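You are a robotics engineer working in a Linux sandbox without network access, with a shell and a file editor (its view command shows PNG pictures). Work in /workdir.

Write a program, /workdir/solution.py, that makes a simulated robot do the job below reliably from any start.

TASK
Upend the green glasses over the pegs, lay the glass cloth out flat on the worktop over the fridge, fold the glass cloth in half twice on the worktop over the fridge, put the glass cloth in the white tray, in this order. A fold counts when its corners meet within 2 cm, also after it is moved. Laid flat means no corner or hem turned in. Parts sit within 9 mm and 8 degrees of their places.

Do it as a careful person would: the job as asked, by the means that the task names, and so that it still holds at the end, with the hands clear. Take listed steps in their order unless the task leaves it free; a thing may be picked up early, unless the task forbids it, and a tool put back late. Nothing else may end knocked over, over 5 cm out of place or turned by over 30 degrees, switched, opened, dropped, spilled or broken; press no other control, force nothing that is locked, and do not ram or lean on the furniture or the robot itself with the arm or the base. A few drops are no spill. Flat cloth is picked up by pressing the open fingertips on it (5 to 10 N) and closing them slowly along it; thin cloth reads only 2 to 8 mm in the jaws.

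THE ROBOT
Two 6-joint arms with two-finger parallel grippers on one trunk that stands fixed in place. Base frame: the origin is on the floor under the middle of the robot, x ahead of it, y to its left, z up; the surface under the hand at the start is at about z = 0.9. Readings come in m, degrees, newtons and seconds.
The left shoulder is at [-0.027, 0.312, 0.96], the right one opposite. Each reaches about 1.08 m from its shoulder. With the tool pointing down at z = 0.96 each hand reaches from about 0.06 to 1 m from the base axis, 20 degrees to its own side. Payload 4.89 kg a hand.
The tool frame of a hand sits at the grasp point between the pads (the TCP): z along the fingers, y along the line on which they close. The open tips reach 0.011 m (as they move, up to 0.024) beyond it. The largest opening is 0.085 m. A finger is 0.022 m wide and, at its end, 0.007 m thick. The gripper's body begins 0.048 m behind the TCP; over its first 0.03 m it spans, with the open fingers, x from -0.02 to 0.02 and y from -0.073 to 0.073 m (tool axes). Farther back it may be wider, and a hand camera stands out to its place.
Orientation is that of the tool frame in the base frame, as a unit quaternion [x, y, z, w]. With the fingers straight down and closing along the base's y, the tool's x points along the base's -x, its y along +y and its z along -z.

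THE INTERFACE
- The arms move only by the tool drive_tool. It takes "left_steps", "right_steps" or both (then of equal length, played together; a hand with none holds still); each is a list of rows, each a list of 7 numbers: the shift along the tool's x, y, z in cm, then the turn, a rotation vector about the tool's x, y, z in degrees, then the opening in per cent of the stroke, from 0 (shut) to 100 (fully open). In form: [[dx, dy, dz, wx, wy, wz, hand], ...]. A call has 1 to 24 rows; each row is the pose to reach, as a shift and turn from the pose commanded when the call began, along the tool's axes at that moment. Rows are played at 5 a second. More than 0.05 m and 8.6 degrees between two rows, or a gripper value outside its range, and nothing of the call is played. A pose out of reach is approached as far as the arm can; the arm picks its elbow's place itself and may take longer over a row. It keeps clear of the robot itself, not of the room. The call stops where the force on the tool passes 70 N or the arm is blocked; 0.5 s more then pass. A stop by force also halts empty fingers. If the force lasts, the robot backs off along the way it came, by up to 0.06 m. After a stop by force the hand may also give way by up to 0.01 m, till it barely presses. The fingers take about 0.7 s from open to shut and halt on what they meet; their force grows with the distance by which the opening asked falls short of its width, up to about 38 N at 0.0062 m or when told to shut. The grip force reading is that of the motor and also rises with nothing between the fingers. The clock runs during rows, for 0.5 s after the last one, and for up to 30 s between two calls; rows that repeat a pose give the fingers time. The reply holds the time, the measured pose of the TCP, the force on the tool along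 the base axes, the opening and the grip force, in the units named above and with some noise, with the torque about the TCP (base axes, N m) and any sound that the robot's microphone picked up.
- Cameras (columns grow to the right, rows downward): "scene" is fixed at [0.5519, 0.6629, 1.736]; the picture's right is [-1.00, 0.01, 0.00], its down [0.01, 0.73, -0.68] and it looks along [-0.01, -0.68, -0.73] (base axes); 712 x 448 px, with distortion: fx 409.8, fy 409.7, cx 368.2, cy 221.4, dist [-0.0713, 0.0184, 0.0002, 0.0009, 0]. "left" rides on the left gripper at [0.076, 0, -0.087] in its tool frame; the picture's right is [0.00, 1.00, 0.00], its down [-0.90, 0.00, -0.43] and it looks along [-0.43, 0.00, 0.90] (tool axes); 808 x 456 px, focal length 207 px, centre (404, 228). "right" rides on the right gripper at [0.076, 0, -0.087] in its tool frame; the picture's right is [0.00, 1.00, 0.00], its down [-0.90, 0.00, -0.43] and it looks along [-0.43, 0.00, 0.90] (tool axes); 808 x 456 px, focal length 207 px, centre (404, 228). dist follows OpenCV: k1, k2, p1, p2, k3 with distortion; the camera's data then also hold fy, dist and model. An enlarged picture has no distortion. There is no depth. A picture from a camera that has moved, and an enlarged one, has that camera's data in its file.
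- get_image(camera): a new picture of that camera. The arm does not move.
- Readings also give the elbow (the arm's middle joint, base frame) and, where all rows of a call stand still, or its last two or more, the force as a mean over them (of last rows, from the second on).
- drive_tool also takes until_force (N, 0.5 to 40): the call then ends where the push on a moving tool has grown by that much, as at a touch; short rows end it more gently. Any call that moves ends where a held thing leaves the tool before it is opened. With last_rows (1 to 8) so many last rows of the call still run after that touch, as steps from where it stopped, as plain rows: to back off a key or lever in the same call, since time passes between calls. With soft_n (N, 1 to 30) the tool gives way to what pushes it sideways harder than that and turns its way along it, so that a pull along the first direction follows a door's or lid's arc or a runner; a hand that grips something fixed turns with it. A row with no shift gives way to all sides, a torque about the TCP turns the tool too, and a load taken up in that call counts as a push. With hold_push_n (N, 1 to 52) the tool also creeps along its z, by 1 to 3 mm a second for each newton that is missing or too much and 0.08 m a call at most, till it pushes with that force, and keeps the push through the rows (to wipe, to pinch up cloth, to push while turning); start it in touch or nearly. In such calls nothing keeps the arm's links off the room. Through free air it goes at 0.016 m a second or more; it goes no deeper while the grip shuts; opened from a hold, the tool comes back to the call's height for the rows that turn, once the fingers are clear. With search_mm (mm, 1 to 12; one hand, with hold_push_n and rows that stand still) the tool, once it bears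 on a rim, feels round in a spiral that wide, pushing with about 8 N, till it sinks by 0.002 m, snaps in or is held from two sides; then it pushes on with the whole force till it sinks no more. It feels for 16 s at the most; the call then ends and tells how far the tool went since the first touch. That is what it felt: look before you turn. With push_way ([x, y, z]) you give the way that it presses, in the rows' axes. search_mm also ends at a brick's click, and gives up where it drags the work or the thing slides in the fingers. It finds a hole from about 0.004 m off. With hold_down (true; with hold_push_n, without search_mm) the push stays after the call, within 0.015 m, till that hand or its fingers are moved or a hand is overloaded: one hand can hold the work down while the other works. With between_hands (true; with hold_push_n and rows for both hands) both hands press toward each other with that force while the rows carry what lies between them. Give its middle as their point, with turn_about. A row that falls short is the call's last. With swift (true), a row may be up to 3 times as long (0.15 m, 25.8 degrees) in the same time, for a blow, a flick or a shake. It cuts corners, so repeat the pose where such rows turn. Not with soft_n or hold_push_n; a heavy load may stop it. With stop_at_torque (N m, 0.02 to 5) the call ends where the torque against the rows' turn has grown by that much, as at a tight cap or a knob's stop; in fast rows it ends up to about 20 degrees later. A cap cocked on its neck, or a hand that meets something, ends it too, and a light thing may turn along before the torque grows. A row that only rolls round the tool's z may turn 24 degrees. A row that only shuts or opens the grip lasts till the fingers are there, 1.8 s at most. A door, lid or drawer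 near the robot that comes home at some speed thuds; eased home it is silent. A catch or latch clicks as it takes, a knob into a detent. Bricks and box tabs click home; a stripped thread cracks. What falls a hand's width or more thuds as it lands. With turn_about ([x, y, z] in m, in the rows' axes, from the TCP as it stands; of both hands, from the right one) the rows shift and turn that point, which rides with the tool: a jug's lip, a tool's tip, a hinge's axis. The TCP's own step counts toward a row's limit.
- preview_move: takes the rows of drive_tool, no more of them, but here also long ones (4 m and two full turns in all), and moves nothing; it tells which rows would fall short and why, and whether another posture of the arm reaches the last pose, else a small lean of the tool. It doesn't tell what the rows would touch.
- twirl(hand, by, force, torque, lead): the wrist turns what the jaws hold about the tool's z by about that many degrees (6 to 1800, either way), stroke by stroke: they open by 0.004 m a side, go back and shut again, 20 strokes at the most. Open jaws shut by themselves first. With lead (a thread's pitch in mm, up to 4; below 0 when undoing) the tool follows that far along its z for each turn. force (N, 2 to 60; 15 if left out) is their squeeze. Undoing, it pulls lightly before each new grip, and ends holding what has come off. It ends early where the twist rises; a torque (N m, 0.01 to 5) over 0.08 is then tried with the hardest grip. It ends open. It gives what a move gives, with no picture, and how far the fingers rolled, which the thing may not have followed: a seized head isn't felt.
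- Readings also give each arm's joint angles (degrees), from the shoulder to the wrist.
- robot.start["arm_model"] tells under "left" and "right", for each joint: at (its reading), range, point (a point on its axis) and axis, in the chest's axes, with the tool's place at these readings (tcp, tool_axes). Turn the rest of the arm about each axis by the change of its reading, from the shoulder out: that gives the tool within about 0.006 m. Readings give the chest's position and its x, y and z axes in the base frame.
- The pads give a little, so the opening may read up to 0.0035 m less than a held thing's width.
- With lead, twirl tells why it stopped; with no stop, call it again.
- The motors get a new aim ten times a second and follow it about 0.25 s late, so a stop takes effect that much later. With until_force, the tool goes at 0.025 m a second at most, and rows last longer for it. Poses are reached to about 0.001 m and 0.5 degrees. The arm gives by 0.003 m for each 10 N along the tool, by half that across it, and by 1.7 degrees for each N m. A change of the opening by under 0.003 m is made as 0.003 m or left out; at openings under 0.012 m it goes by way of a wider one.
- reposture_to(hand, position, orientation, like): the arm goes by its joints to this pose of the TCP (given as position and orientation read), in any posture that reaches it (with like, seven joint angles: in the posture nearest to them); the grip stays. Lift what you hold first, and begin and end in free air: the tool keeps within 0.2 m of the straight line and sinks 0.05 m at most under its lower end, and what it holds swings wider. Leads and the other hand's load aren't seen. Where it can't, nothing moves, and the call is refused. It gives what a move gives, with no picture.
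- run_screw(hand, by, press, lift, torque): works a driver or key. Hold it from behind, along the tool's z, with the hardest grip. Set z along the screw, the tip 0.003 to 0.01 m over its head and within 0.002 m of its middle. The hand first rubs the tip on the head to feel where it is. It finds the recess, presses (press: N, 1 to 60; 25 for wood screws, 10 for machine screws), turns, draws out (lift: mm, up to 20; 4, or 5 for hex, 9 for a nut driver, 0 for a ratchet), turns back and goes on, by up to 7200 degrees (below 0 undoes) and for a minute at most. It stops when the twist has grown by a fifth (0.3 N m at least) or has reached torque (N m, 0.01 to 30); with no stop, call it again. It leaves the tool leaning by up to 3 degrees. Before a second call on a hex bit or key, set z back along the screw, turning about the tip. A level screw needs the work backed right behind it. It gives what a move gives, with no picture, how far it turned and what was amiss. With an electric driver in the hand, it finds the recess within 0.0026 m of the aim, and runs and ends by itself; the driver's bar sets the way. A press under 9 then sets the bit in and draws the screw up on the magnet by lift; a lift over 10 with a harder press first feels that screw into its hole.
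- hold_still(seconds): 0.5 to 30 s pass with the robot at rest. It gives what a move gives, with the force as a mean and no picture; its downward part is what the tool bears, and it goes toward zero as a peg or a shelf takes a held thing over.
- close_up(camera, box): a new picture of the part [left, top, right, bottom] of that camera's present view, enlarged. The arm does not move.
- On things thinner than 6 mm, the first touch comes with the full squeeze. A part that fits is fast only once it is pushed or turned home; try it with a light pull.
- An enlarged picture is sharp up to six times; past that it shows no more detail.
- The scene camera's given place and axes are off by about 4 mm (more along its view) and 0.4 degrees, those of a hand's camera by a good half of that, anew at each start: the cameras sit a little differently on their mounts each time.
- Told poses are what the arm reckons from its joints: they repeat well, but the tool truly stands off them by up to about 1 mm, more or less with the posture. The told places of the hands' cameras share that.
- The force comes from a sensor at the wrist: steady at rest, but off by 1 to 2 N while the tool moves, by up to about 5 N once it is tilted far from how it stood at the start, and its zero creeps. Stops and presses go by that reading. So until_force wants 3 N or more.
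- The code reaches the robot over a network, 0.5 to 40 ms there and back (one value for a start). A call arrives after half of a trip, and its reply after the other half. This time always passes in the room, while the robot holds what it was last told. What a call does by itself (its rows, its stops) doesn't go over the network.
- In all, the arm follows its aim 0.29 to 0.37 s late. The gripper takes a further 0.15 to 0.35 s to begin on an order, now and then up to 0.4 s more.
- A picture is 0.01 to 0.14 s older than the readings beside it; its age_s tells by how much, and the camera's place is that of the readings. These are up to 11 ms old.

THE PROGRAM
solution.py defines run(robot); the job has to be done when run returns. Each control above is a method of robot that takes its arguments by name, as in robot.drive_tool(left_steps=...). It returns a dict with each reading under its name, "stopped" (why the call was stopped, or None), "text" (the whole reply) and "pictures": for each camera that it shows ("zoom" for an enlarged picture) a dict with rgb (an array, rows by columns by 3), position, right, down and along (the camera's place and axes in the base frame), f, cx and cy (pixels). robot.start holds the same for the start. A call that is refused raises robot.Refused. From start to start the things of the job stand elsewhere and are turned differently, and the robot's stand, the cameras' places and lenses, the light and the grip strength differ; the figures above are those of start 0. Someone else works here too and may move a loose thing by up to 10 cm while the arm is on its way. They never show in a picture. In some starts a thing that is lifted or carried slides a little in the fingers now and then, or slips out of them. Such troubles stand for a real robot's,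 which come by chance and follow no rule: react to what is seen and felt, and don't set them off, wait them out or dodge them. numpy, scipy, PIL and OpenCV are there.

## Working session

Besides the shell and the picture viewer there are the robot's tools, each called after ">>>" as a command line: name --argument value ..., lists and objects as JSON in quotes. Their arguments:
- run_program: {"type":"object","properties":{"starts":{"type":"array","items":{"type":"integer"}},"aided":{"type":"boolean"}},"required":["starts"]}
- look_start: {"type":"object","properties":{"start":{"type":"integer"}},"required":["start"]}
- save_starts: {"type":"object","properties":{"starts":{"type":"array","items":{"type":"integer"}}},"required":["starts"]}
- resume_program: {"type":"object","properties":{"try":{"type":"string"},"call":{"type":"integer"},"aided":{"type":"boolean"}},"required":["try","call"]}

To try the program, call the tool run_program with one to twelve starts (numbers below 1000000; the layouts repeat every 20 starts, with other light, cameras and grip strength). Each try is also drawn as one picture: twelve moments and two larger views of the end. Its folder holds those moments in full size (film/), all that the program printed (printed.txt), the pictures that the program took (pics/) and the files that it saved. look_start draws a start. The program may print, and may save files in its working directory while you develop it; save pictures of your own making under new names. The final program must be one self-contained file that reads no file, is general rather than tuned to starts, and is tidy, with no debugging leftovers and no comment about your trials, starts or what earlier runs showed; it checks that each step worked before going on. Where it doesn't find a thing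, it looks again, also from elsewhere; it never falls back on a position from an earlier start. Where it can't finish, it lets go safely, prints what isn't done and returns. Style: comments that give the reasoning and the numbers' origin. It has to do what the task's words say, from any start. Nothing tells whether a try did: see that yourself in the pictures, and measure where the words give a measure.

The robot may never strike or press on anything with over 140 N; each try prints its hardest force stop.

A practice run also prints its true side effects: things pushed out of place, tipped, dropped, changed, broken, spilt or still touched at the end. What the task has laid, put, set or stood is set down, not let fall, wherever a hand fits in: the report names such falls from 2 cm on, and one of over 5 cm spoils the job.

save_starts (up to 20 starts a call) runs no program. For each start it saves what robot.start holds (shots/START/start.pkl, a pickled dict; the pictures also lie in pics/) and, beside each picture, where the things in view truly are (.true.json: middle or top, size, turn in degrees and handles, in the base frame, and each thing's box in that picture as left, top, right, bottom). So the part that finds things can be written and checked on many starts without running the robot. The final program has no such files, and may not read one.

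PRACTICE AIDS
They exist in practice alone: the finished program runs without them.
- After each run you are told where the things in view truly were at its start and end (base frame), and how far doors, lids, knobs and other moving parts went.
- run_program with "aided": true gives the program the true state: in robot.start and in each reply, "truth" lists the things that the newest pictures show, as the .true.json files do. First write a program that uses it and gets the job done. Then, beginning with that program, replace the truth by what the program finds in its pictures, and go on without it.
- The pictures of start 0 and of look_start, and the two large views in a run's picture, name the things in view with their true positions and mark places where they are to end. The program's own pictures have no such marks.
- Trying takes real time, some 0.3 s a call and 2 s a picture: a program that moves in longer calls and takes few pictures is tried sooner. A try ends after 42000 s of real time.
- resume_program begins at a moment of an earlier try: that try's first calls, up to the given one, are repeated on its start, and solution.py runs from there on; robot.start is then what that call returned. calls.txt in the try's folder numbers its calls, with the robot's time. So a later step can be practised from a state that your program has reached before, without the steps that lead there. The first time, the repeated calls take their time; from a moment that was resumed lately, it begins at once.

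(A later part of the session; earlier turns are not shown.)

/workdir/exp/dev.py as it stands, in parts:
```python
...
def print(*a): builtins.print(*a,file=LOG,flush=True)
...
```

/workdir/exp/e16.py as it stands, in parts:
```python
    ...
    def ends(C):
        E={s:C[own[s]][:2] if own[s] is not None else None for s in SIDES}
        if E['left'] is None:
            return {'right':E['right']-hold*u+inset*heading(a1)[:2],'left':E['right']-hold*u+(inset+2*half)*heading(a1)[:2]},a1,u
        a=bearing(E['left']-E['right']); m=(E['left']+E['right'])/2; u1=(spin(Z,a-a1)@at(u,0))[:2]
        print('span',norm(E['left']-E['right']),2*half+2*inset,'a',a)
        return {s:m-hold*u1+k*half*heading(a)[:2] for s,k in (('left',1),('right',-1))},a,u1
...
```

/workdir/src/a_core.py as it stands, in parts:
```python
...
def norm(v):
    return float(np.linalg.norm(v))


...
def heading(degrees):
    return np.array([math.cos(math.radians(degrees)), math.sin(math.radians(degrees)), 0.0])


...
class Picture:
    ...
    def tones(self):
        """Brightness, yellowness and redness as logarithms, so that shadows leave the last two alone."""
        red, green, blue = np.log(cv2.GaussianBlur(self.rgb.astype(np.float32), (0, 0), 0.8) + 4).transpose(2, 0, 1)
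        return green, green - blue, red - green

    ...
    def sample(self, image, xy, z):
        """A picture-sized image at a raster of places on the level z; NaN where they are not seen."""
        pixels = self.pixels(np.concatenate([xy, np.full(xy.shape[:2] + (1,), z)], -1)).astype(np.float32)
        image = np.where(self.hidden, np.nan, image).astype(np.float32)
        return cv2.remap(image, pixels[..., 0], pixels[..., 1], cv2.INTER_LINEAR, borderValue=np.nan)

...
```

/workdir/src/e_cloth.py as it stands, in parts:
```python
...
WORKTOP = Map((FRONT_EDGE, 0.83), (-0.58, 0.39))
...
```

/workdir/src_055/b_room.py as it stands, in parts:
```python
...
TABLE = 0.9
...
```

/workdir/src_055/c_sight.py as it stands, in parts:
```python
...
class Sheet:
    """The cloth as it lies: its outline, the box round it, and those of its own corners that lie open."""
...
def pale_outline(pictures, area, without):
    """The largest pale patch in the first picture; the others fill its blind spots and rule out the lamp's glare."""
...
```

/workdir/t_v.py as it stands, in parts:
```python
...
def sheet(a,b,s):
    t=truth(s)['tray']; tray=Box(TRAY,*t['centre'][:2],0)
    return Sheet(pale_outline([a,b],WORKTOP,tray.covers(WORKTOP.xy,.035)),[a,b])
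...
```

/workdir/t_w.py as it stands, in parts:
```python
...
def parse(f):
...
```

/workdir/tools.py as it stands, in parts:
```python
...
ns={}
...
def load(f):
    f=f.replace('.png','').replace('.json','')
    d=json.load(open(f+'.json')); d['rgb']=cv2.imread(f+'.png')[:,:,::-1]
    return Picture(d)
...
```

```bash
cd /workdir && cat t_w3.py t_w5.py; python3 t_w3.py 055 f1,f2,end
```

```text
# pair offsets in the packet's frame: a = toward the open long hems, b = toward the open short hems (mm)
from t_w import *
def row(d):
    P=parse(d+'/log.txt'); g=lambda sec,n,i=0:(lambda L:L[i] if L and -len(L)<=i<len(L) else None)([e for e in P if e['sec']==sec and e['n'].startswith(n)])
    e=g('fold1','edge',-1)
    if not e or not g('fold1','released'): return
    top=np.argsort(e['C'][:,0])[:2]; TL,TR=top[np.argsort(-e['C'][top,1])]; BL,BR=3-TL,3-TR
    out=[]
    for name,m,a,bl,br in (('f1',g('fold1','survey'),(1,0),(0,1),(0,-1)),('turn',g('fold1','survey',1),(0,-1),(1,0),(-1,0)),('scoop',g('fold2','scooped'),(0,-1),(1,0),(-1,0)),('apex',g('fold2','apex'),(0,-1),(1,0),None),('down',g('fold2','down'),(0,-1),(1,0),(1,0)),('f2',g('fold2','survey'),(0,-1),(1,0),(1,0)),('turn',g('tray','survey'),(0,1),(-1,0),(-1,0)),('scoop',g('tray','scooped'),(0,1),(-1,0),(-1,0)),('laid',g('tray','laid'),(0,1),(-1,0),(-1,0)),('end',g('tray','end'),(0,1),(-1,0),(-1,0))):
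        if not m or m['C'] is None: continue
        C=m['C']; f=lambda i,j,b:f"{(C[i]-C[j])[:2]@a:3d},{(C[i]-C[j])[:2]@b if b else C[i,2]-C[j,2]:3d}"
        if len(sys.argv)>2 and name not in sys.argv[2].split(','): continue
        s=f"{name} L{f(TL,BL,bl)} R{f(TR,BR,br)}"
        if br==bl: s+=f" RL{f(TR,TL,bl)} max {max(np.linalg.norm(C[i]-C[j]) for i in range(4) for j in range(i)):.0f}"
        out.append(s)
    print(d[-2:],' | '.join(out))
for d in sorted(glob.glob(f'runs/{int(sys.argv[1]):03d}_*')): row(d)
# fold 2 in detail: layers 1 (bottom) .. 4 (top), right-hand corners
from t_w import *
for d in sorted(glob.glob(f'runs/{int(sys.argv[1]):03d}_*')):
    P=parse(d+'/log.txt'); g=lambda sec,n,i=0:(lambda L:L[i] if L and -len(L)<=i<len(L) else None)([e for e in P if e['sec']==sec and e['n'].startswith(n)])
    e=g('fold1','edge',-1)
    if not e or not g('fold2','released'): continue
    top=np.argsort(e['C'][:,0])[:2]; TL,TR=top[np.argsort(-e['C'][top,1])]; BL,BR=3-TL,3-TR
    o=[BL,TL,TR,BR]
    E,S,A,D,R=g('fold2','edge',-1),g('fold2','scooped'),g('fold2','apex'),g('fold2','down'),g('fold2','survey')
    est=[eval(x) for x in re.findall(r'\(.*?\)',E['n'])]
    tips=[eval(re.findall(r'\(.*?\)',x['text'])[1]) for x in P if x['sec']=='fold2' and x['n']=='#' and x['text'].startswith('tip')]
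    bite=lambda M,i:round(float(np.hypot(*(M['C'][i]-M['R'])[[0,2]])))
    print(d[-2:],'c',BL,'est',294-est[1][0],294-est[2][0],'pull',E['C'][BL,0]-S['C'][BL,0],'bite3,4 S',bite(S,TR),bite(S,BR),'A',bite(A,TR),bite(A,BR),'D',bite(D,TR),bite(D,BR),'lat',(D['C'][TR]-D['R'])[1],(D['C'][BR]-D['R'])[1],
      '| tip err',np.array(tips[1])-(est[0][1],0)-A['C'][BL,:2],'slid',(D['C'][BL]-A['C'][BL])[:2],'| H-B',(D['R']-D['C'][BL])[:2],'LH-RH',(D['L']-D['R'])[0],'| after -H x',R['C'][o,0]-D['R'][0],'y',R['C'][o,1]-D['R'][1])
84 f1 L -5, -3 R  7,  1 | f2 L -2, -5 R  4, 10 RL-10, 17 max 20 | end L -3, -3 R -1, 15 RL-12, 17 max 21
85 f1 L -4, -5 R  7,  3 | f2 L -3, -6 R  5,  8 RL -5,  8 max 17 | end L -5, -5 R -3, 15 RL-10, 12 max 17
86 f1 L -4, -1 R 10, -2 | f2 L -3, -4 R 14,  7 RL -4, 16 max 25 | end L -1,  0 R 12, 10 RL -7, 24 max 26
87 f1 L -3, -3 R  9,  1 | f2 L -1, -6 R  8,  7 RL-11, 12 max 21 | end L  2, -2 R  2, 11 RL-15, 14 max 21
89 f1 L-10, -3 R  8,  1 | f2 L -7, -5 R  6, 10 RL -1, 15 max 15 | end L -4, -3 R  3, 14 RL  1, 15 max 15
90 f1 L -9,  1 R 11,  1 | f2 L -7, -2 R  9,  7 RL  0, 11 max 17 | end L -9, -3 R  3, 11 RL -2, 12 max 15
91 f1 L -3, -4 R  8, -1 | f2 L -4, -4 R 16, 10 RL -2, 17 max 23 | end L -6, -2 R 10, 12 RL  1, 14 max 17
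96 f1 L -5, -5 R  4,  0 | f2 L -4, -6 R  5,  7 RL -5, 14 max 16 | end L -4, -4 R -1, 10 RL-11, 16 max 20
97 f1 L -1, -2 R 10,  1 | f2 L -1, -4 R 10,  7 RL -3, 14 max 15 | end L -3,  0 R  3, 11 RL -5, 13 max 15
98 f1 L -4, -2 R  8,  4 | f2 L -4, -3 R  7,  8 RL -3, -5 max 22 | end L -4, -4 R  3, 17 RL -1,-10 max 35
99 f1 L -2, -2 R 20, -2 | f2 L -2, -2 R 24,  3 RL  1,  6 max 26 | end L -3,  2 R 19,  1 RL -1,  8 max 25
```

```bash
cd /workdir && cat t_w2.py t_w6.py t_w.py; python3 t_w2.py 055; python3 t_w5.py 055; python3 t_w6.py 055
```

```text
from t_w import *
for d in sorted(glob.glob(f'runs/{int(sys.argv[1]):03d}_*')):
    P=parse(d+'/log.txt'); g=lambda sec,n,i=0:(lambda L:L[i] if L else None)([e for e in P if e['sec']==sec and e['n'].startswith(n)])
    a=g('fold1','released')
    if not a: continue
    e,s=g('fold1','edge',-1),g('fold1','scooped'); C=a['C']; D=g('fold1','down')
    # top corners are those that were near
    top=np.argsort(e['C'][:,0])[:2]; top=top[np.argsort(-e['C'][top,1])]; bot=[3-i for i in top]
    H=np.array([D['L'],D['R']]); HS=np.array([s['L'],s['R']])
    print(d[-2:],'F1 T-B',*[v(C[t]-C[b]) for t,b in zip(top,bot)],'| T-H',*[v((C[t]-h)[:2]) for t,h in zip(top,H)],'| B-H',*[v((C[t]-h)[:2]) for t,h in zip(bot,H)],'| bite',*[v((e['C'][t]-h)[:2]) for t,h in zip(top,HS)],'z',e['C'][top,2],'| held',*[v((s['C'][t]-h)) for t,h in zip(top,HS)],'hands',H[0,1]-H[1,1],HS[0,1]-HS[1,1])
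# shear (far hem's middle minus near hem's, along the hems; mm) through the last surveys and fold 1
from t_w import *
def shear(C):
    o=np.argsort(C[:,0]); n,f=C[o[:2],:2].astype(float),C[o[2:],:2].astype(float)
    n,f=n[np.argsort(n[:,1])],f[np.argsort(f[:,1])]; u=(n[1]-n[0]+f[1]-f[0]); u/=np.linalg.norm(u)
    return round(float((f.mean(0)-n.mean(0))@u))
for d in sorted(glob.glob(f'runs/{int(sys.argv[1]):03d}_*')):
    P=parse(d+'/log.txt'); F=[e for e in P if e['sec']=='flat' and e['n']=='survey']
    out=[f"{e['t']}:{e['open']}/{shear(e['C'])}" for e in F[1:]]
    G=[e for e in P if e['sec']=='fold1' and e['n'] in('scooped',) or e['sec']=='fold1' and e['n'].startswith('edge')]
    A=[e for e in P if e['sec']=='fold1' and e['n'] in('drawn','apex','down')]
    print(d[-2:],*out,'| jut',*[shear(e['C']) for e in G],'| lift',*[shear(e['C']) for e in A[:1]],'H-B y',*[round((e['L'][1]+e['R'][1])/2-e['C'][np.argsort(e['C'][:,2])[:2],1].mean()) for e in A])
# whole-run table: corners at the key moments (mm)
import re,sys,glob,numpy as np
np.set_printoptions(linewidth=220)
def parse(f):
    out=[]; sec='glass'
    for l in open(f):
        if l.startswith('== '): sec=l[3:].strip(); continue
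        m=re.match(r'(\d+) (.*?) L\((.*?)\)w([\d.]+) R\((.*?)\)w([\d.]+)(?: T ([\d.]+) (.*))?',l)
        if m:
            C=np.array([[int(v) for v in c.split(',')] for c in re.findall(r'\((.*?)\)',m[8])]) if m[8] else None
            out.append(dict(sec=sec,t=int(m[1]),n=m[2],L=np.array(eval(m[3])),wl=float(m[4]),R=np.array(eval(m[5])),wr=float(m[6]),open=m[7],C=C))
        elif l.startswith('   '): out.append(dict(sec=sec,n='#',text=l.strip(),C=None))
    return out
def v(p): return '('+','.join(f'{x:.0f}' for x in p)+')'
if __name__=='__main__':
    for d in sorted(glob.glob(f'runs/{int(sys.argv[1]):03d}_*')):
        P=parse(d+'/log.txt'); print('==',d[-8:])
        for sec in sys.argv[2].split(','):
            for e in P:
                if e['sec']!=sec: continue
                if len(sys.argv)>3 and not re.search(sys.argv[3],e['n']+' '+e.get('text','')): continue
                if e['n']=='#': print('     ',e['text'][:150])
                else: print(' ',e['t'],e['n'],v(e['L']),e['wl'],v(e['R']),e['wr'],'|',e['open'],*(map(v,e['C']) if e['C'] is not None else []))
84 F1 T-B (-5,-3,3) (7,-1,0) | T-H (12,17) (19,-19) | B-H (17,20) (12,-18) | bite (-6,20) (-8,-17) z [-3  1] | held (-6,18,10) (-6,-20,8) hands 399 391
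85 F1 T-B (-4,-5,4) (7,-3,1) | T-H (18,17) (23,-22) | B-H (22,22) (16,-19) | bite (-8,22) (-11,-20) z [-4 -3] | held (-9,18,13) (-9,-20,12) hands 397 388
86 F1 T-B (-4,-1,2) (10,2,0) | T-H (17,21) (19,-23) | B-H (21,22) (9,-25) | bite (-6,23) (-10,-24) z [-10  -2] | held (-8,21,13) (-10,-23,13) hands 391 381
87 F1 T-B (-3,-3,6) (9,-1,7) | T-H (20,18) (26,-20) | B-H (23,21) (17,-19) | bite (-9,22) (-12,-20) z [-7 -7] | held (-12,20,16) (-12,-19,18) hands 396 388
89 F1 T-B (-10,-3,3) (8,-1,1) | T-H (16,20) (28,-21) | B-H (26,23) (20,-20) | bite (-11,18) (-13,-22) z [-9 -8] | held (-10,18,12) (-10,-22,14) hands 394 385
90 F1 T-B (-9,1,2) (11,-1,2) | T-H (14,20) (23,-24) | B-H (23,19) (12,-23) | bite (-9,24) (-8,-25) z [-6 -6] | held (-7,21,9) (-10,-24,14) hands 395 385
91 F1 T-B (-3,-4,3) (8,1,0) | T-H (22,18) (23,-19) | B-H (25,22) (15,-20) | bite (-11,20) (-10,-21) z [-8  3] | held (-12,16,17) (-8,-23,11) hands 396 388
96 F1 T-B (-5,-5,3) (4,0,3) | T-H (15,18) (19,-21) | B-H (20,23) (15,-21) | bite (-5,21) (-9,-22) z [-3  3] | held (-6,20,9) (-4,-21,6) hands 396 387
97 F1 T-B (-1,-2,2) (10,-1,0) | T-H (21,18) (22,-21) | B-H (22,20) (12,-20) | bite (-10,22) (-10,-22) z [-9 -2] | held (-11,17,16) (-9,-21,12) hands 397 389
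98 F1 T-B (-4,-2,2) (8,-4,2) | T-H (16,18) (20,-21) | B-H (20,20) (12,-17) | bite (-9,25) (-8,-24) z [-2 -8] | held (-10,18,15) (-9,-21,13) hands 398 390
99 F1 T-B (-2,-2,2) (20,2,8) | T-H (12,22) (37,-22) | B-H (14,24) (17,-24) | bite (-5,23) (-7,-23) z [ -4 -10] | held (-6,22,9) (-11,-26,11) hands 391 384
84 c 2 est 14 19 pull 7 bite3,4 S 27 23 A 27 24 D 25 25 lat -22 -14 | tip err [-2  0] slid [-1  0] | H-B [-34  28] LH-RH 4 | after -H x [35 30 47 37] y [-28 -26 -16 -12]
85 c 2 est 11 16 pull 7 bite3,4 S 24 18 A 23 18 D 21 18 lat -24 -16 | tip err [-4  0] slid [-5  2] | H-B [-30  27] LH-RH 7 | after -H x [30 24 32 24] y [-29 -26 -21 -16]
86 c 2 est 13 17 pull 9 bite3,4 S 27 25 A 27 26 D 27 27 lat -24 -10 | tip err [1 2] slid [-2 -2] | H-B [-28  32] LH-RH 3 | after -H x [28 24 40 33] y [-34 -31 -27 -13]
87 c 2 est 17 22 pull 8 bite3,4 S 29 26 A 29 27 D 28 28 lat -19 -9 | tip err [-2 -1] slid [-1 -2] | H-B [-38  28] LH-RH 7 | after -H x [39 33 45 38] y [-28 -27 -16  -8]
89 c 2 est 14 21 pull 7 bite3,4 S 30 25 A 30 25 D 30 26 lat -22 -14 | tip err [ 0 -1] slid [0 0] | H-B [-35  28] LH-RH 9 | after -H x [35 30 45 35] y [-28 -21 -20 -14]
90 c 2 est 12 15 pull 7 bite3,4 S 25 21 A 25 22 D 25 23 lat -26 -16 | tip err [-1  3] slid [-5  0] | H-B [-25  31] LH-RH 4 | after -H x [27 25 36 29] y [-31 -24 -24 -15]
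91 c 2 est 14 18 pull 10 bite3,4 S 30 26 A 29 26 D 28 27 lat -20 -6 | tip err [-1  1] slid [ 0 -2] | H-B [-35  29] LH-RH 5 | after -H x [35 31 48 38] y [-29 -25 -23  -7]
96 c 2 est 13 16 pull 7 bite3,4 S 27 20 A 27 21 D 26 23 lat -23 -18 | tip err [-5  3] slid [-5  1] | H-B [-29  30] LH-RH 5 | after -H x [30 24 38 31] y [-31 -27 -22 -17]
97 c 2 est 12 16 pull 10 bite3,4 S 24 21 A 23 22 D 23 24 lat -25 -13 | tip err [-1  1] slid [-5  0] | H-B [-27  27] LH-RH 6 | after -H x [28 24 38 31] y [-29 -28 -25 -15]
98 c 0 est 15 19 pull 8 bite3,4 S 22 16 A 21 16 D 21 17 lat -26 -18 | tip err [-1  5] slid [0 0] | H-B [-34  35] LH-RH 8 | after -H x [34 31 26 18] y [-35 -31 -28 -21]
99 c 2 est 11 16 pull 8 bite3,4 S 25 24 A 23 24 D 25 25 lat -29 -11 | tip err [-1  3] slid [-3 -7] | H-B [-27  37] LH-RH 7 | after -H x [27 25 31 28] y [-38 -36 -37 -13]
84 360:0.47/67 400:0.8/44 419:1.0/11 433:1.0/7 447:0.99/2 | jut 6 7 | lift 6 H-B y -6 -6 -1
85 335:0.46/71 379:0.81/24 399:1.0/9 413:1.0/7 427:1.0/3 | jut 6 6 | lift 9 H-B y -10 -9 -2
86 337:0.47/86 375:0.84/37 396:0.99/12 410:1.0/7 425:1.0/3 | jut 7 7 | lift 5 H-B y -2 -2 2
87 337:0.47/100 376:0.76/7 396:0.99/12 410:1.0/8 424:1.0/5 | jut 5 4 5 | lift 6 H-B y -6 -6 -1
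88 | jut | lift H-B y
89 336:0.47/66 376:0.77/34 396:0.98/17 411:0.97/-30 427:0.97/21 449:0.98/18 466:0.98/-28 481:0.97/19 503:0.99/15 517:1.0/9 531:1.0/5 | jut 7 7 | lift 7 H-B y -6 -6 -2
90 334:0.56/101 348:0.51/28 401:0.76/11 421:1.0/9 435:1.0/6 449:1.0/4 | jut 6 8 | lift 5 H-B y 0 0 2
91 336:0.46/76 376:0.83/34 396:1.0/10 410:1.0/6 424:1.0/2 | jut 4 8 | lift 11 H-B y -9 -8 -1
96 331:0.47/73 369:0.81/22 390:1.0/9 404:1.0/6 417:1.0/5 | jut 8 6 | lift 8 H-B y -8 -10 -2
97 373:0.49/98 411:0.83/23 432:1.0/8 446:1.0/5 461:1.0/2 | jut 4 7 | lift 9 H-B y -8 -8 0
98 339:0.48/70 391:0.74/12 411:0.99/15 425:1.0/8 439:1.0/6 455:1.0/-10 472:1.0/9 | jut 8 10 | lift 10 H-B y -10 -10 -1
99 337:0.48/76 396:0.73/-6 415:0.99/14 430:1.0/10 444:1.0/8 | jut 6 11 | lift 7 H-B y -8 -8 0
```

```bash
cd /workdir && cat tools.py t_x1.py t_dry5.py; ls runs/055_start84 runs/055_start84/pics | head -30; tail -5 runs/055_start84/calls.txt; grep -n "fold1" -A32 runs/055_start84/log.txt | cut -c1-190 | head -70
```

```text
import json,glob,pickle,sys,cv2,numpy as np
ns={}
for f in sorted(glob.glob('/workdir/src/*.py')): exec(compile(open(f).read(),f,'exec'),ns)
globals().update({k:v for k,v in ns.items() if not k.startswith('__')})
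def load(f):
    f=f.replace('.png','').replace('.json','')
    d=json.load(open(f+'.json')); d['rgb']=cv2.imread(f+'.png')[:,:,::-1]
    return Picture(d)
def draw(im,pic,pts,col=(0,255,255),k=1,closed=True):
    px=(pic.pixels(pts)+0.5)*k-0.5
    cv2.polylines(im,[np.round(px*16).astype(np.int32)],closed,col,1,cv2.LINE_AA,4)
def ring(c,r,n=40):
    a=np.linspace(0,2*np.pi,n,endpoint=False); return np.array(c)+r*np.c_[np.cos(a),np.sin(a),0*a]
def big(pic,k=2):
    return cv2.resize(pic.rgb[:,:,::-1],None,fx=k,fy=k,interpolation=cv2.INTER_CUBIC)
def truth(s):
    T={}
    for c in ['scene','right','left']:
        for t in json.load(open(f'/workdir/shots/{s%20}/pics/000_{c}.true.json'))['things']:
            T[t['name']+str(t.get('centre',''))]=t
    T=list(T.values())
    return dict(glasses=np.array([t['centre'] for t in T if 'juice' in t['name']]),board=[t for t in T if t['name']=='peg board'][0],tray=[t for t in T if t['name']=='white tray'][0])
def plan(pic,x0,x1,y0,y1,k=2000,z=0.901):
    """rectified top view: image right=+y, down=+x"""
    yy,xx=np.meshgrid(np.arange(y0,y1,1/k),np.arange(x0,x1,1/k))
    m=pic.pixels(np.stack([xx,yy,0*xx+z],-1)).astype(np.float32)
    return cv2.remap(pic.rgb[:,:,::-1],m[...,0],m[...,1],cv2.INTER_CUBIC)
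def pics(run,kind=''):
    return [f for f in sorted(glob.glob(f'/workdir/runs/{run:03d}_*/pics/*{kind}*.png'),key=lambda f:int(f.split('/')[-1].split('_')[0]))]
from t_pics import *
from t_v import load,plan
ims=[]
for s in sys.argv[2].split(','):
    d=f'runs/{int(sys.argv[1]):03d}_start{s}'; e=moment(d,'fold2','survey')
    a,b=[load(f) for f in near(d,e['t']-1.2,e['t']+.6)[:2]]
    im=np.hstack([plan(b,.34,.62,-.06,.18,k=1400),plan(a,.34,.62,-.06,.18,k=1400)]); cv2.putText(im,s,(3,14),0,.5,(0,255,255),1); ims.append(im)
ims+=[ims[0]*0]*(len(ims)%2)
cv2.imwrite('v/a.png',np.vstack([np.hstack(ims[i:i+2]) for i in range(0,len(ims),2)]))
from t_dry4 import *
print('--- lookouts')
R,B,W=mk()
for sh in ((0.1, -0.1, 0), (-0.08, -0.16, -0.03)):
    ways={s:[LOOKOUTS[s].shifted(sh)] for s in SIDES}; print(round(B.room(ways,0,[(.766,-.146,1.056)]),3)); B.go(**ways)
W.withdraw(); B.go(left=[Pose([0.45, 0.2, 1.22], down(-30, 20)), MEETING.back(0.12)])
for L in GLASS_LOOKOUTS:
    for l in L:
        w={'right':[Pose(l,down())]}; print(l,round(B.room(w,0.074,[]),3)); B.go(**w)
print('draw in'); R,B,W=mk(); W.draw_in(fake((.5,.06),0,.155,.435)); print(R.least); W.withdraw(); W.draw_in(fake((.4,-.06),0,.155,.22)); print(R.least)
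runs/055_start84:
calls.txt
film
film.png
log.txt
pics
printed.txt
solution.py
truth.jsonl

runs/055_start84/pics:
000_left.json
000_left.png
000_right.json
000_right.png
000_scene.json
000_scene.png
004_zoom.json
004_zoom.png
006_zoom.json
006_zoom.png
009_right.json
009_right.png
011_right.json
011_right.png
025_right.json
025_right.png
035_right.json
035_right.png
038_right.json
378 634.3 s drive_tool
379 636.4 s drive_tool
380 636.4 s get_image
381 638.8 s drive_tool
382 638.8 s close_up
89:== fold1
90-456 shoved L(373,171,1)w86.0 R(374,-140,1)w86.0 T 1.0 (287,-198,1) (288,231,-2) (594,242,1) (594,-199,1) D 537 528
91-   over 0.22 0.26 1
92-   over 0.17 0.19 3
93-458 edge (1,0) (285,232) (282,-203) L(302,208,77)w85.1 R(302,-178,77)w84.8 T 1.0 (285,-198,1) (287,230,-3) (594,241,1) (593,-199,1) D 537 527
94-469 scooped L(293,210,1)w2.0 R(293,-181,2)w1.7 T 1.0 (287,-201,10) (287,228,11) (591,242,1) (592,-200,1) D 537 526
95-   span 0.396 [ 0.  -2.8  0.5] [ 0.9  2.  -0.4]
96-474 drawn L(250,213,76)w1.7 R(252,-183,75)w1.7 T 0.92 (251,-204,85) (249,231,88) (525,239,1) (527,-197,1) D 528 518
97-   tip (523,232) (524,241)
98-   tip (523,-203) (524,-198)
99-476 apex L(376,213,154)w1.7 R(377,-184,152)w1.7 T 0.54 (377,-204,163) (376,231,166) (525,239,1) (527,-197,1) D 494 483
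100-481 down L(510,221,12)w1.7 R(508,-178,12)w1.7 T 0.52 (517,-198,20) (519,238,21) (527,241,1) (519,-196,1) G 19 22 all 440
101-485 released L(513,258,109)w23.5 R(512,-215,108)w23.5 T 0.52 (527,-197,1) (522,238,4) (527,241,1) (520,-196,1) G 7 7 all 438
102-   S 0.496 (438,152,440,155) (372,-194)46S88 (525,-203)129L91 (525,240)-136S89 (369,246)-47L91
103-489 survey L(570,210,336)w0.0 R(560,-230,326)w0.0 T 0.52 (527,-197,1) (522,238,4) (527,241,1) (520,-196,1) G 7 7 all 438
104-500 shoved L(698,61,1)w86.5 R(388,59,1)w86.0 T 0.5 (326,-17,1) (760,-7,4) (763,-11,1) (326,-9,1) G 8 6 all 437
105-   S 0.487 (151,437,153,440) (322,-18)41L89 (761,-10)138S86 (768,143)-137L91 (325,134)-43S72
106-504 survey L(571,212,331)w0.0 R(561,-232,319)w0.0 T 0.51 (325,-17,1) (760,-8,4) (763,-12,1) (326,-9,1) G 8 6 all 438
107-== fold2
108-514 shoved L(367,61,1)w85.7 R(450,-301,283)w85.1 T 0.52 (280,-15,0) (715,-6,4) (719,-10,1) (280,-7,-1) G 8 6 all 439
109-   over 0.2 0.24 -1
110-   over 0.22 0.24 -1
111-518 edge (1,0) (286,135) (278,-14) L(302,114,78)w84.8 R(302,7,76)w85.1 T 0.52 (279,-15,0) (714,-6,4) (719,-10,1) (279,-7,-2) G 8 7 all 440
112-528 shoved L(366,60,1)w85.1 R(450,-301,283)w85.1 T 0.51 (278,-14,-1) (707,-4,4) (712,-9,1) (278,-6,-2) G 8 8 all 434
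113-   over 0.2 0.26 2
114-   over 0.22 0.23 -3
115-533 edge (1,-1) (280,138) (275,-11) L(303,114,78)w84.8 R(303,7,76)w85.1 T 0.51 (276,-13,-2) (707,-4,4) (712,-9,1) (277,-5,-4) G 8 8 all 436
116-543 scooped L(295,117,6)w3.1 R(295,12,6)w2.8 T 0.49 (279,-11,28) (700,1,4) (705,-3,1) (281,-2,24) G 10 7 all 427
117-   span 0.101 [ 0.3 -2.5 -0.2] [0.2 1.  0.4]
118-548 drawn L(202,114,105)w2.5 R(206,13,103)w2.5 T 0.45 (204,-9,130) (572,10,4) (577,6,1) (204,-1,127) G 9 7 all 395
119-   tip (589,139) (577,164)
120-   tip (589,-13) (574,6)
121-551 apex L(380,114,214)w2.5 R(379,13,210)w2.5 T 0.26 (380,-9,237) (572,10,4) (577,6,1) (379,0,234) G 10 7 all 308
```

```bash
cd /workdir && cat t_pics.py t_dry4.py | head -80; cat > t_y1.py <<'E'
# red line distance behind the near hem, from the survey before each fold
from t_pics import *
from tools import *
ns['print']=lambda *a:None; ns['mm']=lambda p:''
def red_line(sheet,about,pic):
    near=sheet.ends[0].p,sheet.ends[1].p; forward=heading(sheet.yaw)[:2]
    hem=sheet.outline[((sheet.outline-near[0])@forward<0.012)&(np.min([np.linalg.norm(sheet.outline-n,axis=1) for n in near],0)>0.025)]
    behind=about+np.arange(-0.015,0.015,0.0005)
    red=np.nanmean(pic.sample(pic.tones[2],hem[:,None]+behind[:,None]*forward,TABLE+0.003),0)
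    red=ndimage.gaussian_filter1d(red-np.median(red),3)
    return round(1000*behind[red.argmax()],1),round(float(red.max()),2)
for run in sys.argv[1].split(','):
  for d in sorted(glob.glob(f'runs/{int(run):03d}_*')):
    P=parse(d+'/log.txt'); out=[]
    for sec,about in (('flat',.04),('fold1',.06)):
        L=[e for e in P if e['sec']==sec and e['n']=='survey']
        if not L or not [e for e in P if e['sec']=='fold2']: continue
        e=L[-1]; ps=[load(f) for f in near(d,e['t']-1.2,e['t']+.6)[:2]]
        S=Sheet(pale_outline(ps,WORKTOP,WORKTOP.xy[...,1]<-.3),ps)
        o=np.argsort(e['C'][:,0])[:2]
        out+=[sec,o,e['C'][o,0],np.round(1000*np.array([S.ends[0].p[0],S.ends[1].p[0]])),red_line(S,about,ps[0])]
    print(d[-2:],*out)
E
python3 t_y1.py 54,55
```

```text
# t_pics.py run section label-regex offset-range starts : montage of the pictures taken near a logged moment
from t_w import *
import cv2,os
def calls(d): return [(int(l.split()[0]),float(l.split()[1]),l.split()[3]) for l in open(d+'/calls.txt') if l[0].isdigit()]
def near(d,t0,t1,kind='zoom'):
    F=sorted(glob.glob(d+'/pics/*.png'),key=lambda f:int(f.split('/')[-1].split('_')[0]))[3:]
    T=[t for n,t,name in calls(d) if name in('close_up','get_image')]
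    return [f for f,t in zip(F,T[len(T)-len(F):]) if t0<=t<=t1 and re.search(kind,f.split('/')[-1])]
def moment(d,sec,n,i=0):
    L=[e for e in parse(d+'/log.txt') if e['sec']==sec and e['n'].startswith(n)]
    return L[i] if -len(L)<=i<len(L) else None
def montage(rows,out='v/a.png',w=320):
    R=[]
    for name,F in rows:
        ims=[cv2.resize(cv2.imread(f) if isinstance(f,str) else f,(w,int(w*456/808)),interpolation=cv2.INTER_AREA) for f in F]
        if ims: cv2.putText(ims[0],name,(3,14),0,.5,(0,255,255),1)
        R.append(ims)
    k=max(map(len,R)); blank=np.zeros((int(w*456/808),w,3),np.uint8)
    cv2.imwrite(out,np.vstack([np.hstack(r+[blank]*(k-len(r))) for r in R]))
if __name__=='__main__':
    run,sec,n,i,a,b=sys.argv[1:7]; rows=[]
    for s in sys.argv[7].split(','):
        d=f'runs/{int(run):03d}_start{s}'; e=moment(d,sec,n,int(i))
        if e: rows.append((s,near(d,e['t']+float(a),e['t']+float(b),sys.argv[9] if len(sys.argv)>9 else 'zoom')))
    montage(rows,w=int(sys.argv[8]) if len(sys.argv)>8 else 320)
from t_dry3 import *
import tools
ns['say']=print
ns['find_overhang']=lambda p,c,s,l:(c,0.0); ns['find_tray']=lambda p,k=None:k
def mk():
    R,B,W=fresh(); W.curls_up=lambda s:False; W.lies_in_tray=lambda:True; W.reversals=2; B.look_at=lambda *a:None; B.width=lambda s:max(.004,B.last[s+'_width']); W.tray=Box(TRAY,.47,-.485,0); R.hold_still=lambda seconds:{}; return R,B,W
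R,B,W=mk()
flat=fake((.51,.06),0,.435,.305); flat.is_flat=lambda:True
sl=fake((.51,.06),0,.435,.305); sl.is_flat=lambda:True; sl.ends[3].p=sl.ends[3].p+(0,.02)
for S in (fake((.5,.06),4,.43,.25),sl,flat,fake((.45,.02),0,.435,.155),fake((.54,.06),0,.155,.435),fake((.47,.06),0,.155,.218),fake((.37,-.03),0,.155,.13),fake((.45,-.03),0,.155,.218)):
    W.withdraw(); print(W.layers,S.overhangs,W.step(S),round(R.least,3))
# mishaps at several stations
for layers,S in ((1,flat),(2,fake((.54,.06),0,.155,.435)),(4,fake((.45,-.03),0,.155,.218))):
  for k in range(1,7):
    for keep in ('left','right'):
        R,B,W=mk(); W.layers=layers; W.facing=True; n=[0]
        def chk():
            n[0]+=1
            if n[0]==k: raise Trouble('x')
        W.check_hold=chk; W.holds=lambda s:s==keep
        try: W.step(S)
        except Trouble:
            R.least=1; print('mishap',layers,k,keep,end=' '); W.put_down(); W.withdraw(); print(round(R.least,3))
72 flat [1 0] [357 363] [363. 369.] (np.float64(41.0), 0.12) fold1 [0 3] [326 327] [331. 333.] (np.float64(61.0), 0.11)
73 flat [1 0] [358 361] [363. 365.] (np.float64(41.5), 0.13) fold1 [0 3] [324 330] [335. 328.] (np.float64(61.5), 0.12)
74 flat [1 0] [365 366] [364. 368.] (np.float64(41.0), 0.11) fold1 [3 0] [322 323] [321. 322.] (np.float64(61.0), 0.1)
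75 flat [1 0] [365 366] [367. 371.] (np.float64(41.0), 0.1) fold1 [0 3] [325 325] [329. 328.] (np.float64(61.0), 0.09)
76 flat [2 3] [389 396] [401. 395.] (np.float64(38.0), 0.11) fold1 [2 1] [327 333] [329. 332.] (np.float64(58.5), 0.11)
77 flat [3 2] [391 392] [393. 394.] (np.float64(38.0), 0.13) fold1 [2 1] [327 333] [325. 328.] (np.float64(58.0), 0.13)
78 flat [1 0] [363 368] [364. 370.] (np.float64(41.5), 0.12) fold1 [0 3] [325 329] [334. 326.] (np.float64(61.0), 0.11)
79 flat [1 0] [363 366] [363. 367.] (np.float64(41.5), 0.12) fold1 [0 3] [324 327] [330. 326.] (np.float64(61.0), 0.11)
80 flat [0 1] [369 388] [380. 369.] (np.float64(41.0), 0.12) fold1 [0 3] [321 324] [322. 319.] (np.float64(61.0), 0.11)
81 flat [0 1] [368 378] [379. 369.] (np.float64(41.0), 0.13) fold1 [0 3] [320 324] [329. 322.] (np.float64(61.0), 0.12)
82 flat [2 3] [391 397] [397. 392.] (np.float64(37.5), 0.12) fold1 [2 1] [332 337] [324. 332.] (np.float64(58.0), 0.12)
83 flat [0 1] [361 375] [376. 361.] (np.float64(41.5), 0.13) fold1 [0 3] [328 331] [327. 327.] (np.float64(61.0), 0.11)
84 flat [0 1] [365 366] [364. 365.] (np.float64(41.5), 0.12) fold1 [0 3] [325 326] [326. 324.] (np.float64(61.5), 0.11)
85 flat [1 0] [361 365] [361. 367.] (np.float64(41.5), 0.12) fold1 [0 3] [324 327] [329. 324.] (np.float64(61.5), 0.1)
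86 flat [1 0] [362 363] [362. 365.] (np.float64(41.5), 0.13) fold1 [3 0] [323 325] [326. 325.] (np.float64(61.5), 0.12)
87 flat [1 0] [359 362] [365. 369.] (np.float64(40.5), 0.11) fold1 [0 3] [321 321] [330. 326.] (np.float64(60.5), 0.09)
88
89 flat [0 1] [360 365] [368. 365.] (np.float64(41.0), 0.12) fold1 [0 3] [322 324] [330. 327.] (np.float64(61.0), 0.11)
90 flat [0 1] [368 368] [368. 367.] (np.float64(41.0), 0.13) fold1 [0 3] [320 321] [323. 320.] (np.float64(60.5), 0.12)
91 flat [1 0] [364 368] [367. 370.] (np.float64(41.0), 0.13) fold1 [3 0] [322 323] [327. 327.] (np.float64(60.5), 0.11)
96 flat [1 0] [363 366] [361. 366.] (np.float64(41.0), 0.13) fold1 [0 3] [324 325] [323. 321.] (np.float64(61.5), 0.12)
97 flat [1 0] [356 366] [358. 367.] (np.float64(41.5), 0.12) fold1 [0 3] [327 328] [328. 328.] (np.float64(61.5), 0.12)
98 flat [3 2] [389 391] [388. 392.] (np.float64(37.5), 0.12) fold1 [2 1] [333 336] [322. 332.] (np.float64(58.5), 0.13)
99 flat [0 1] [367 375] [373. 368.] (np.float64(38.5), 0.11) fold1 [3 0] [322 323] [322. 324.] (np.float64(58.0), 0.1)
```

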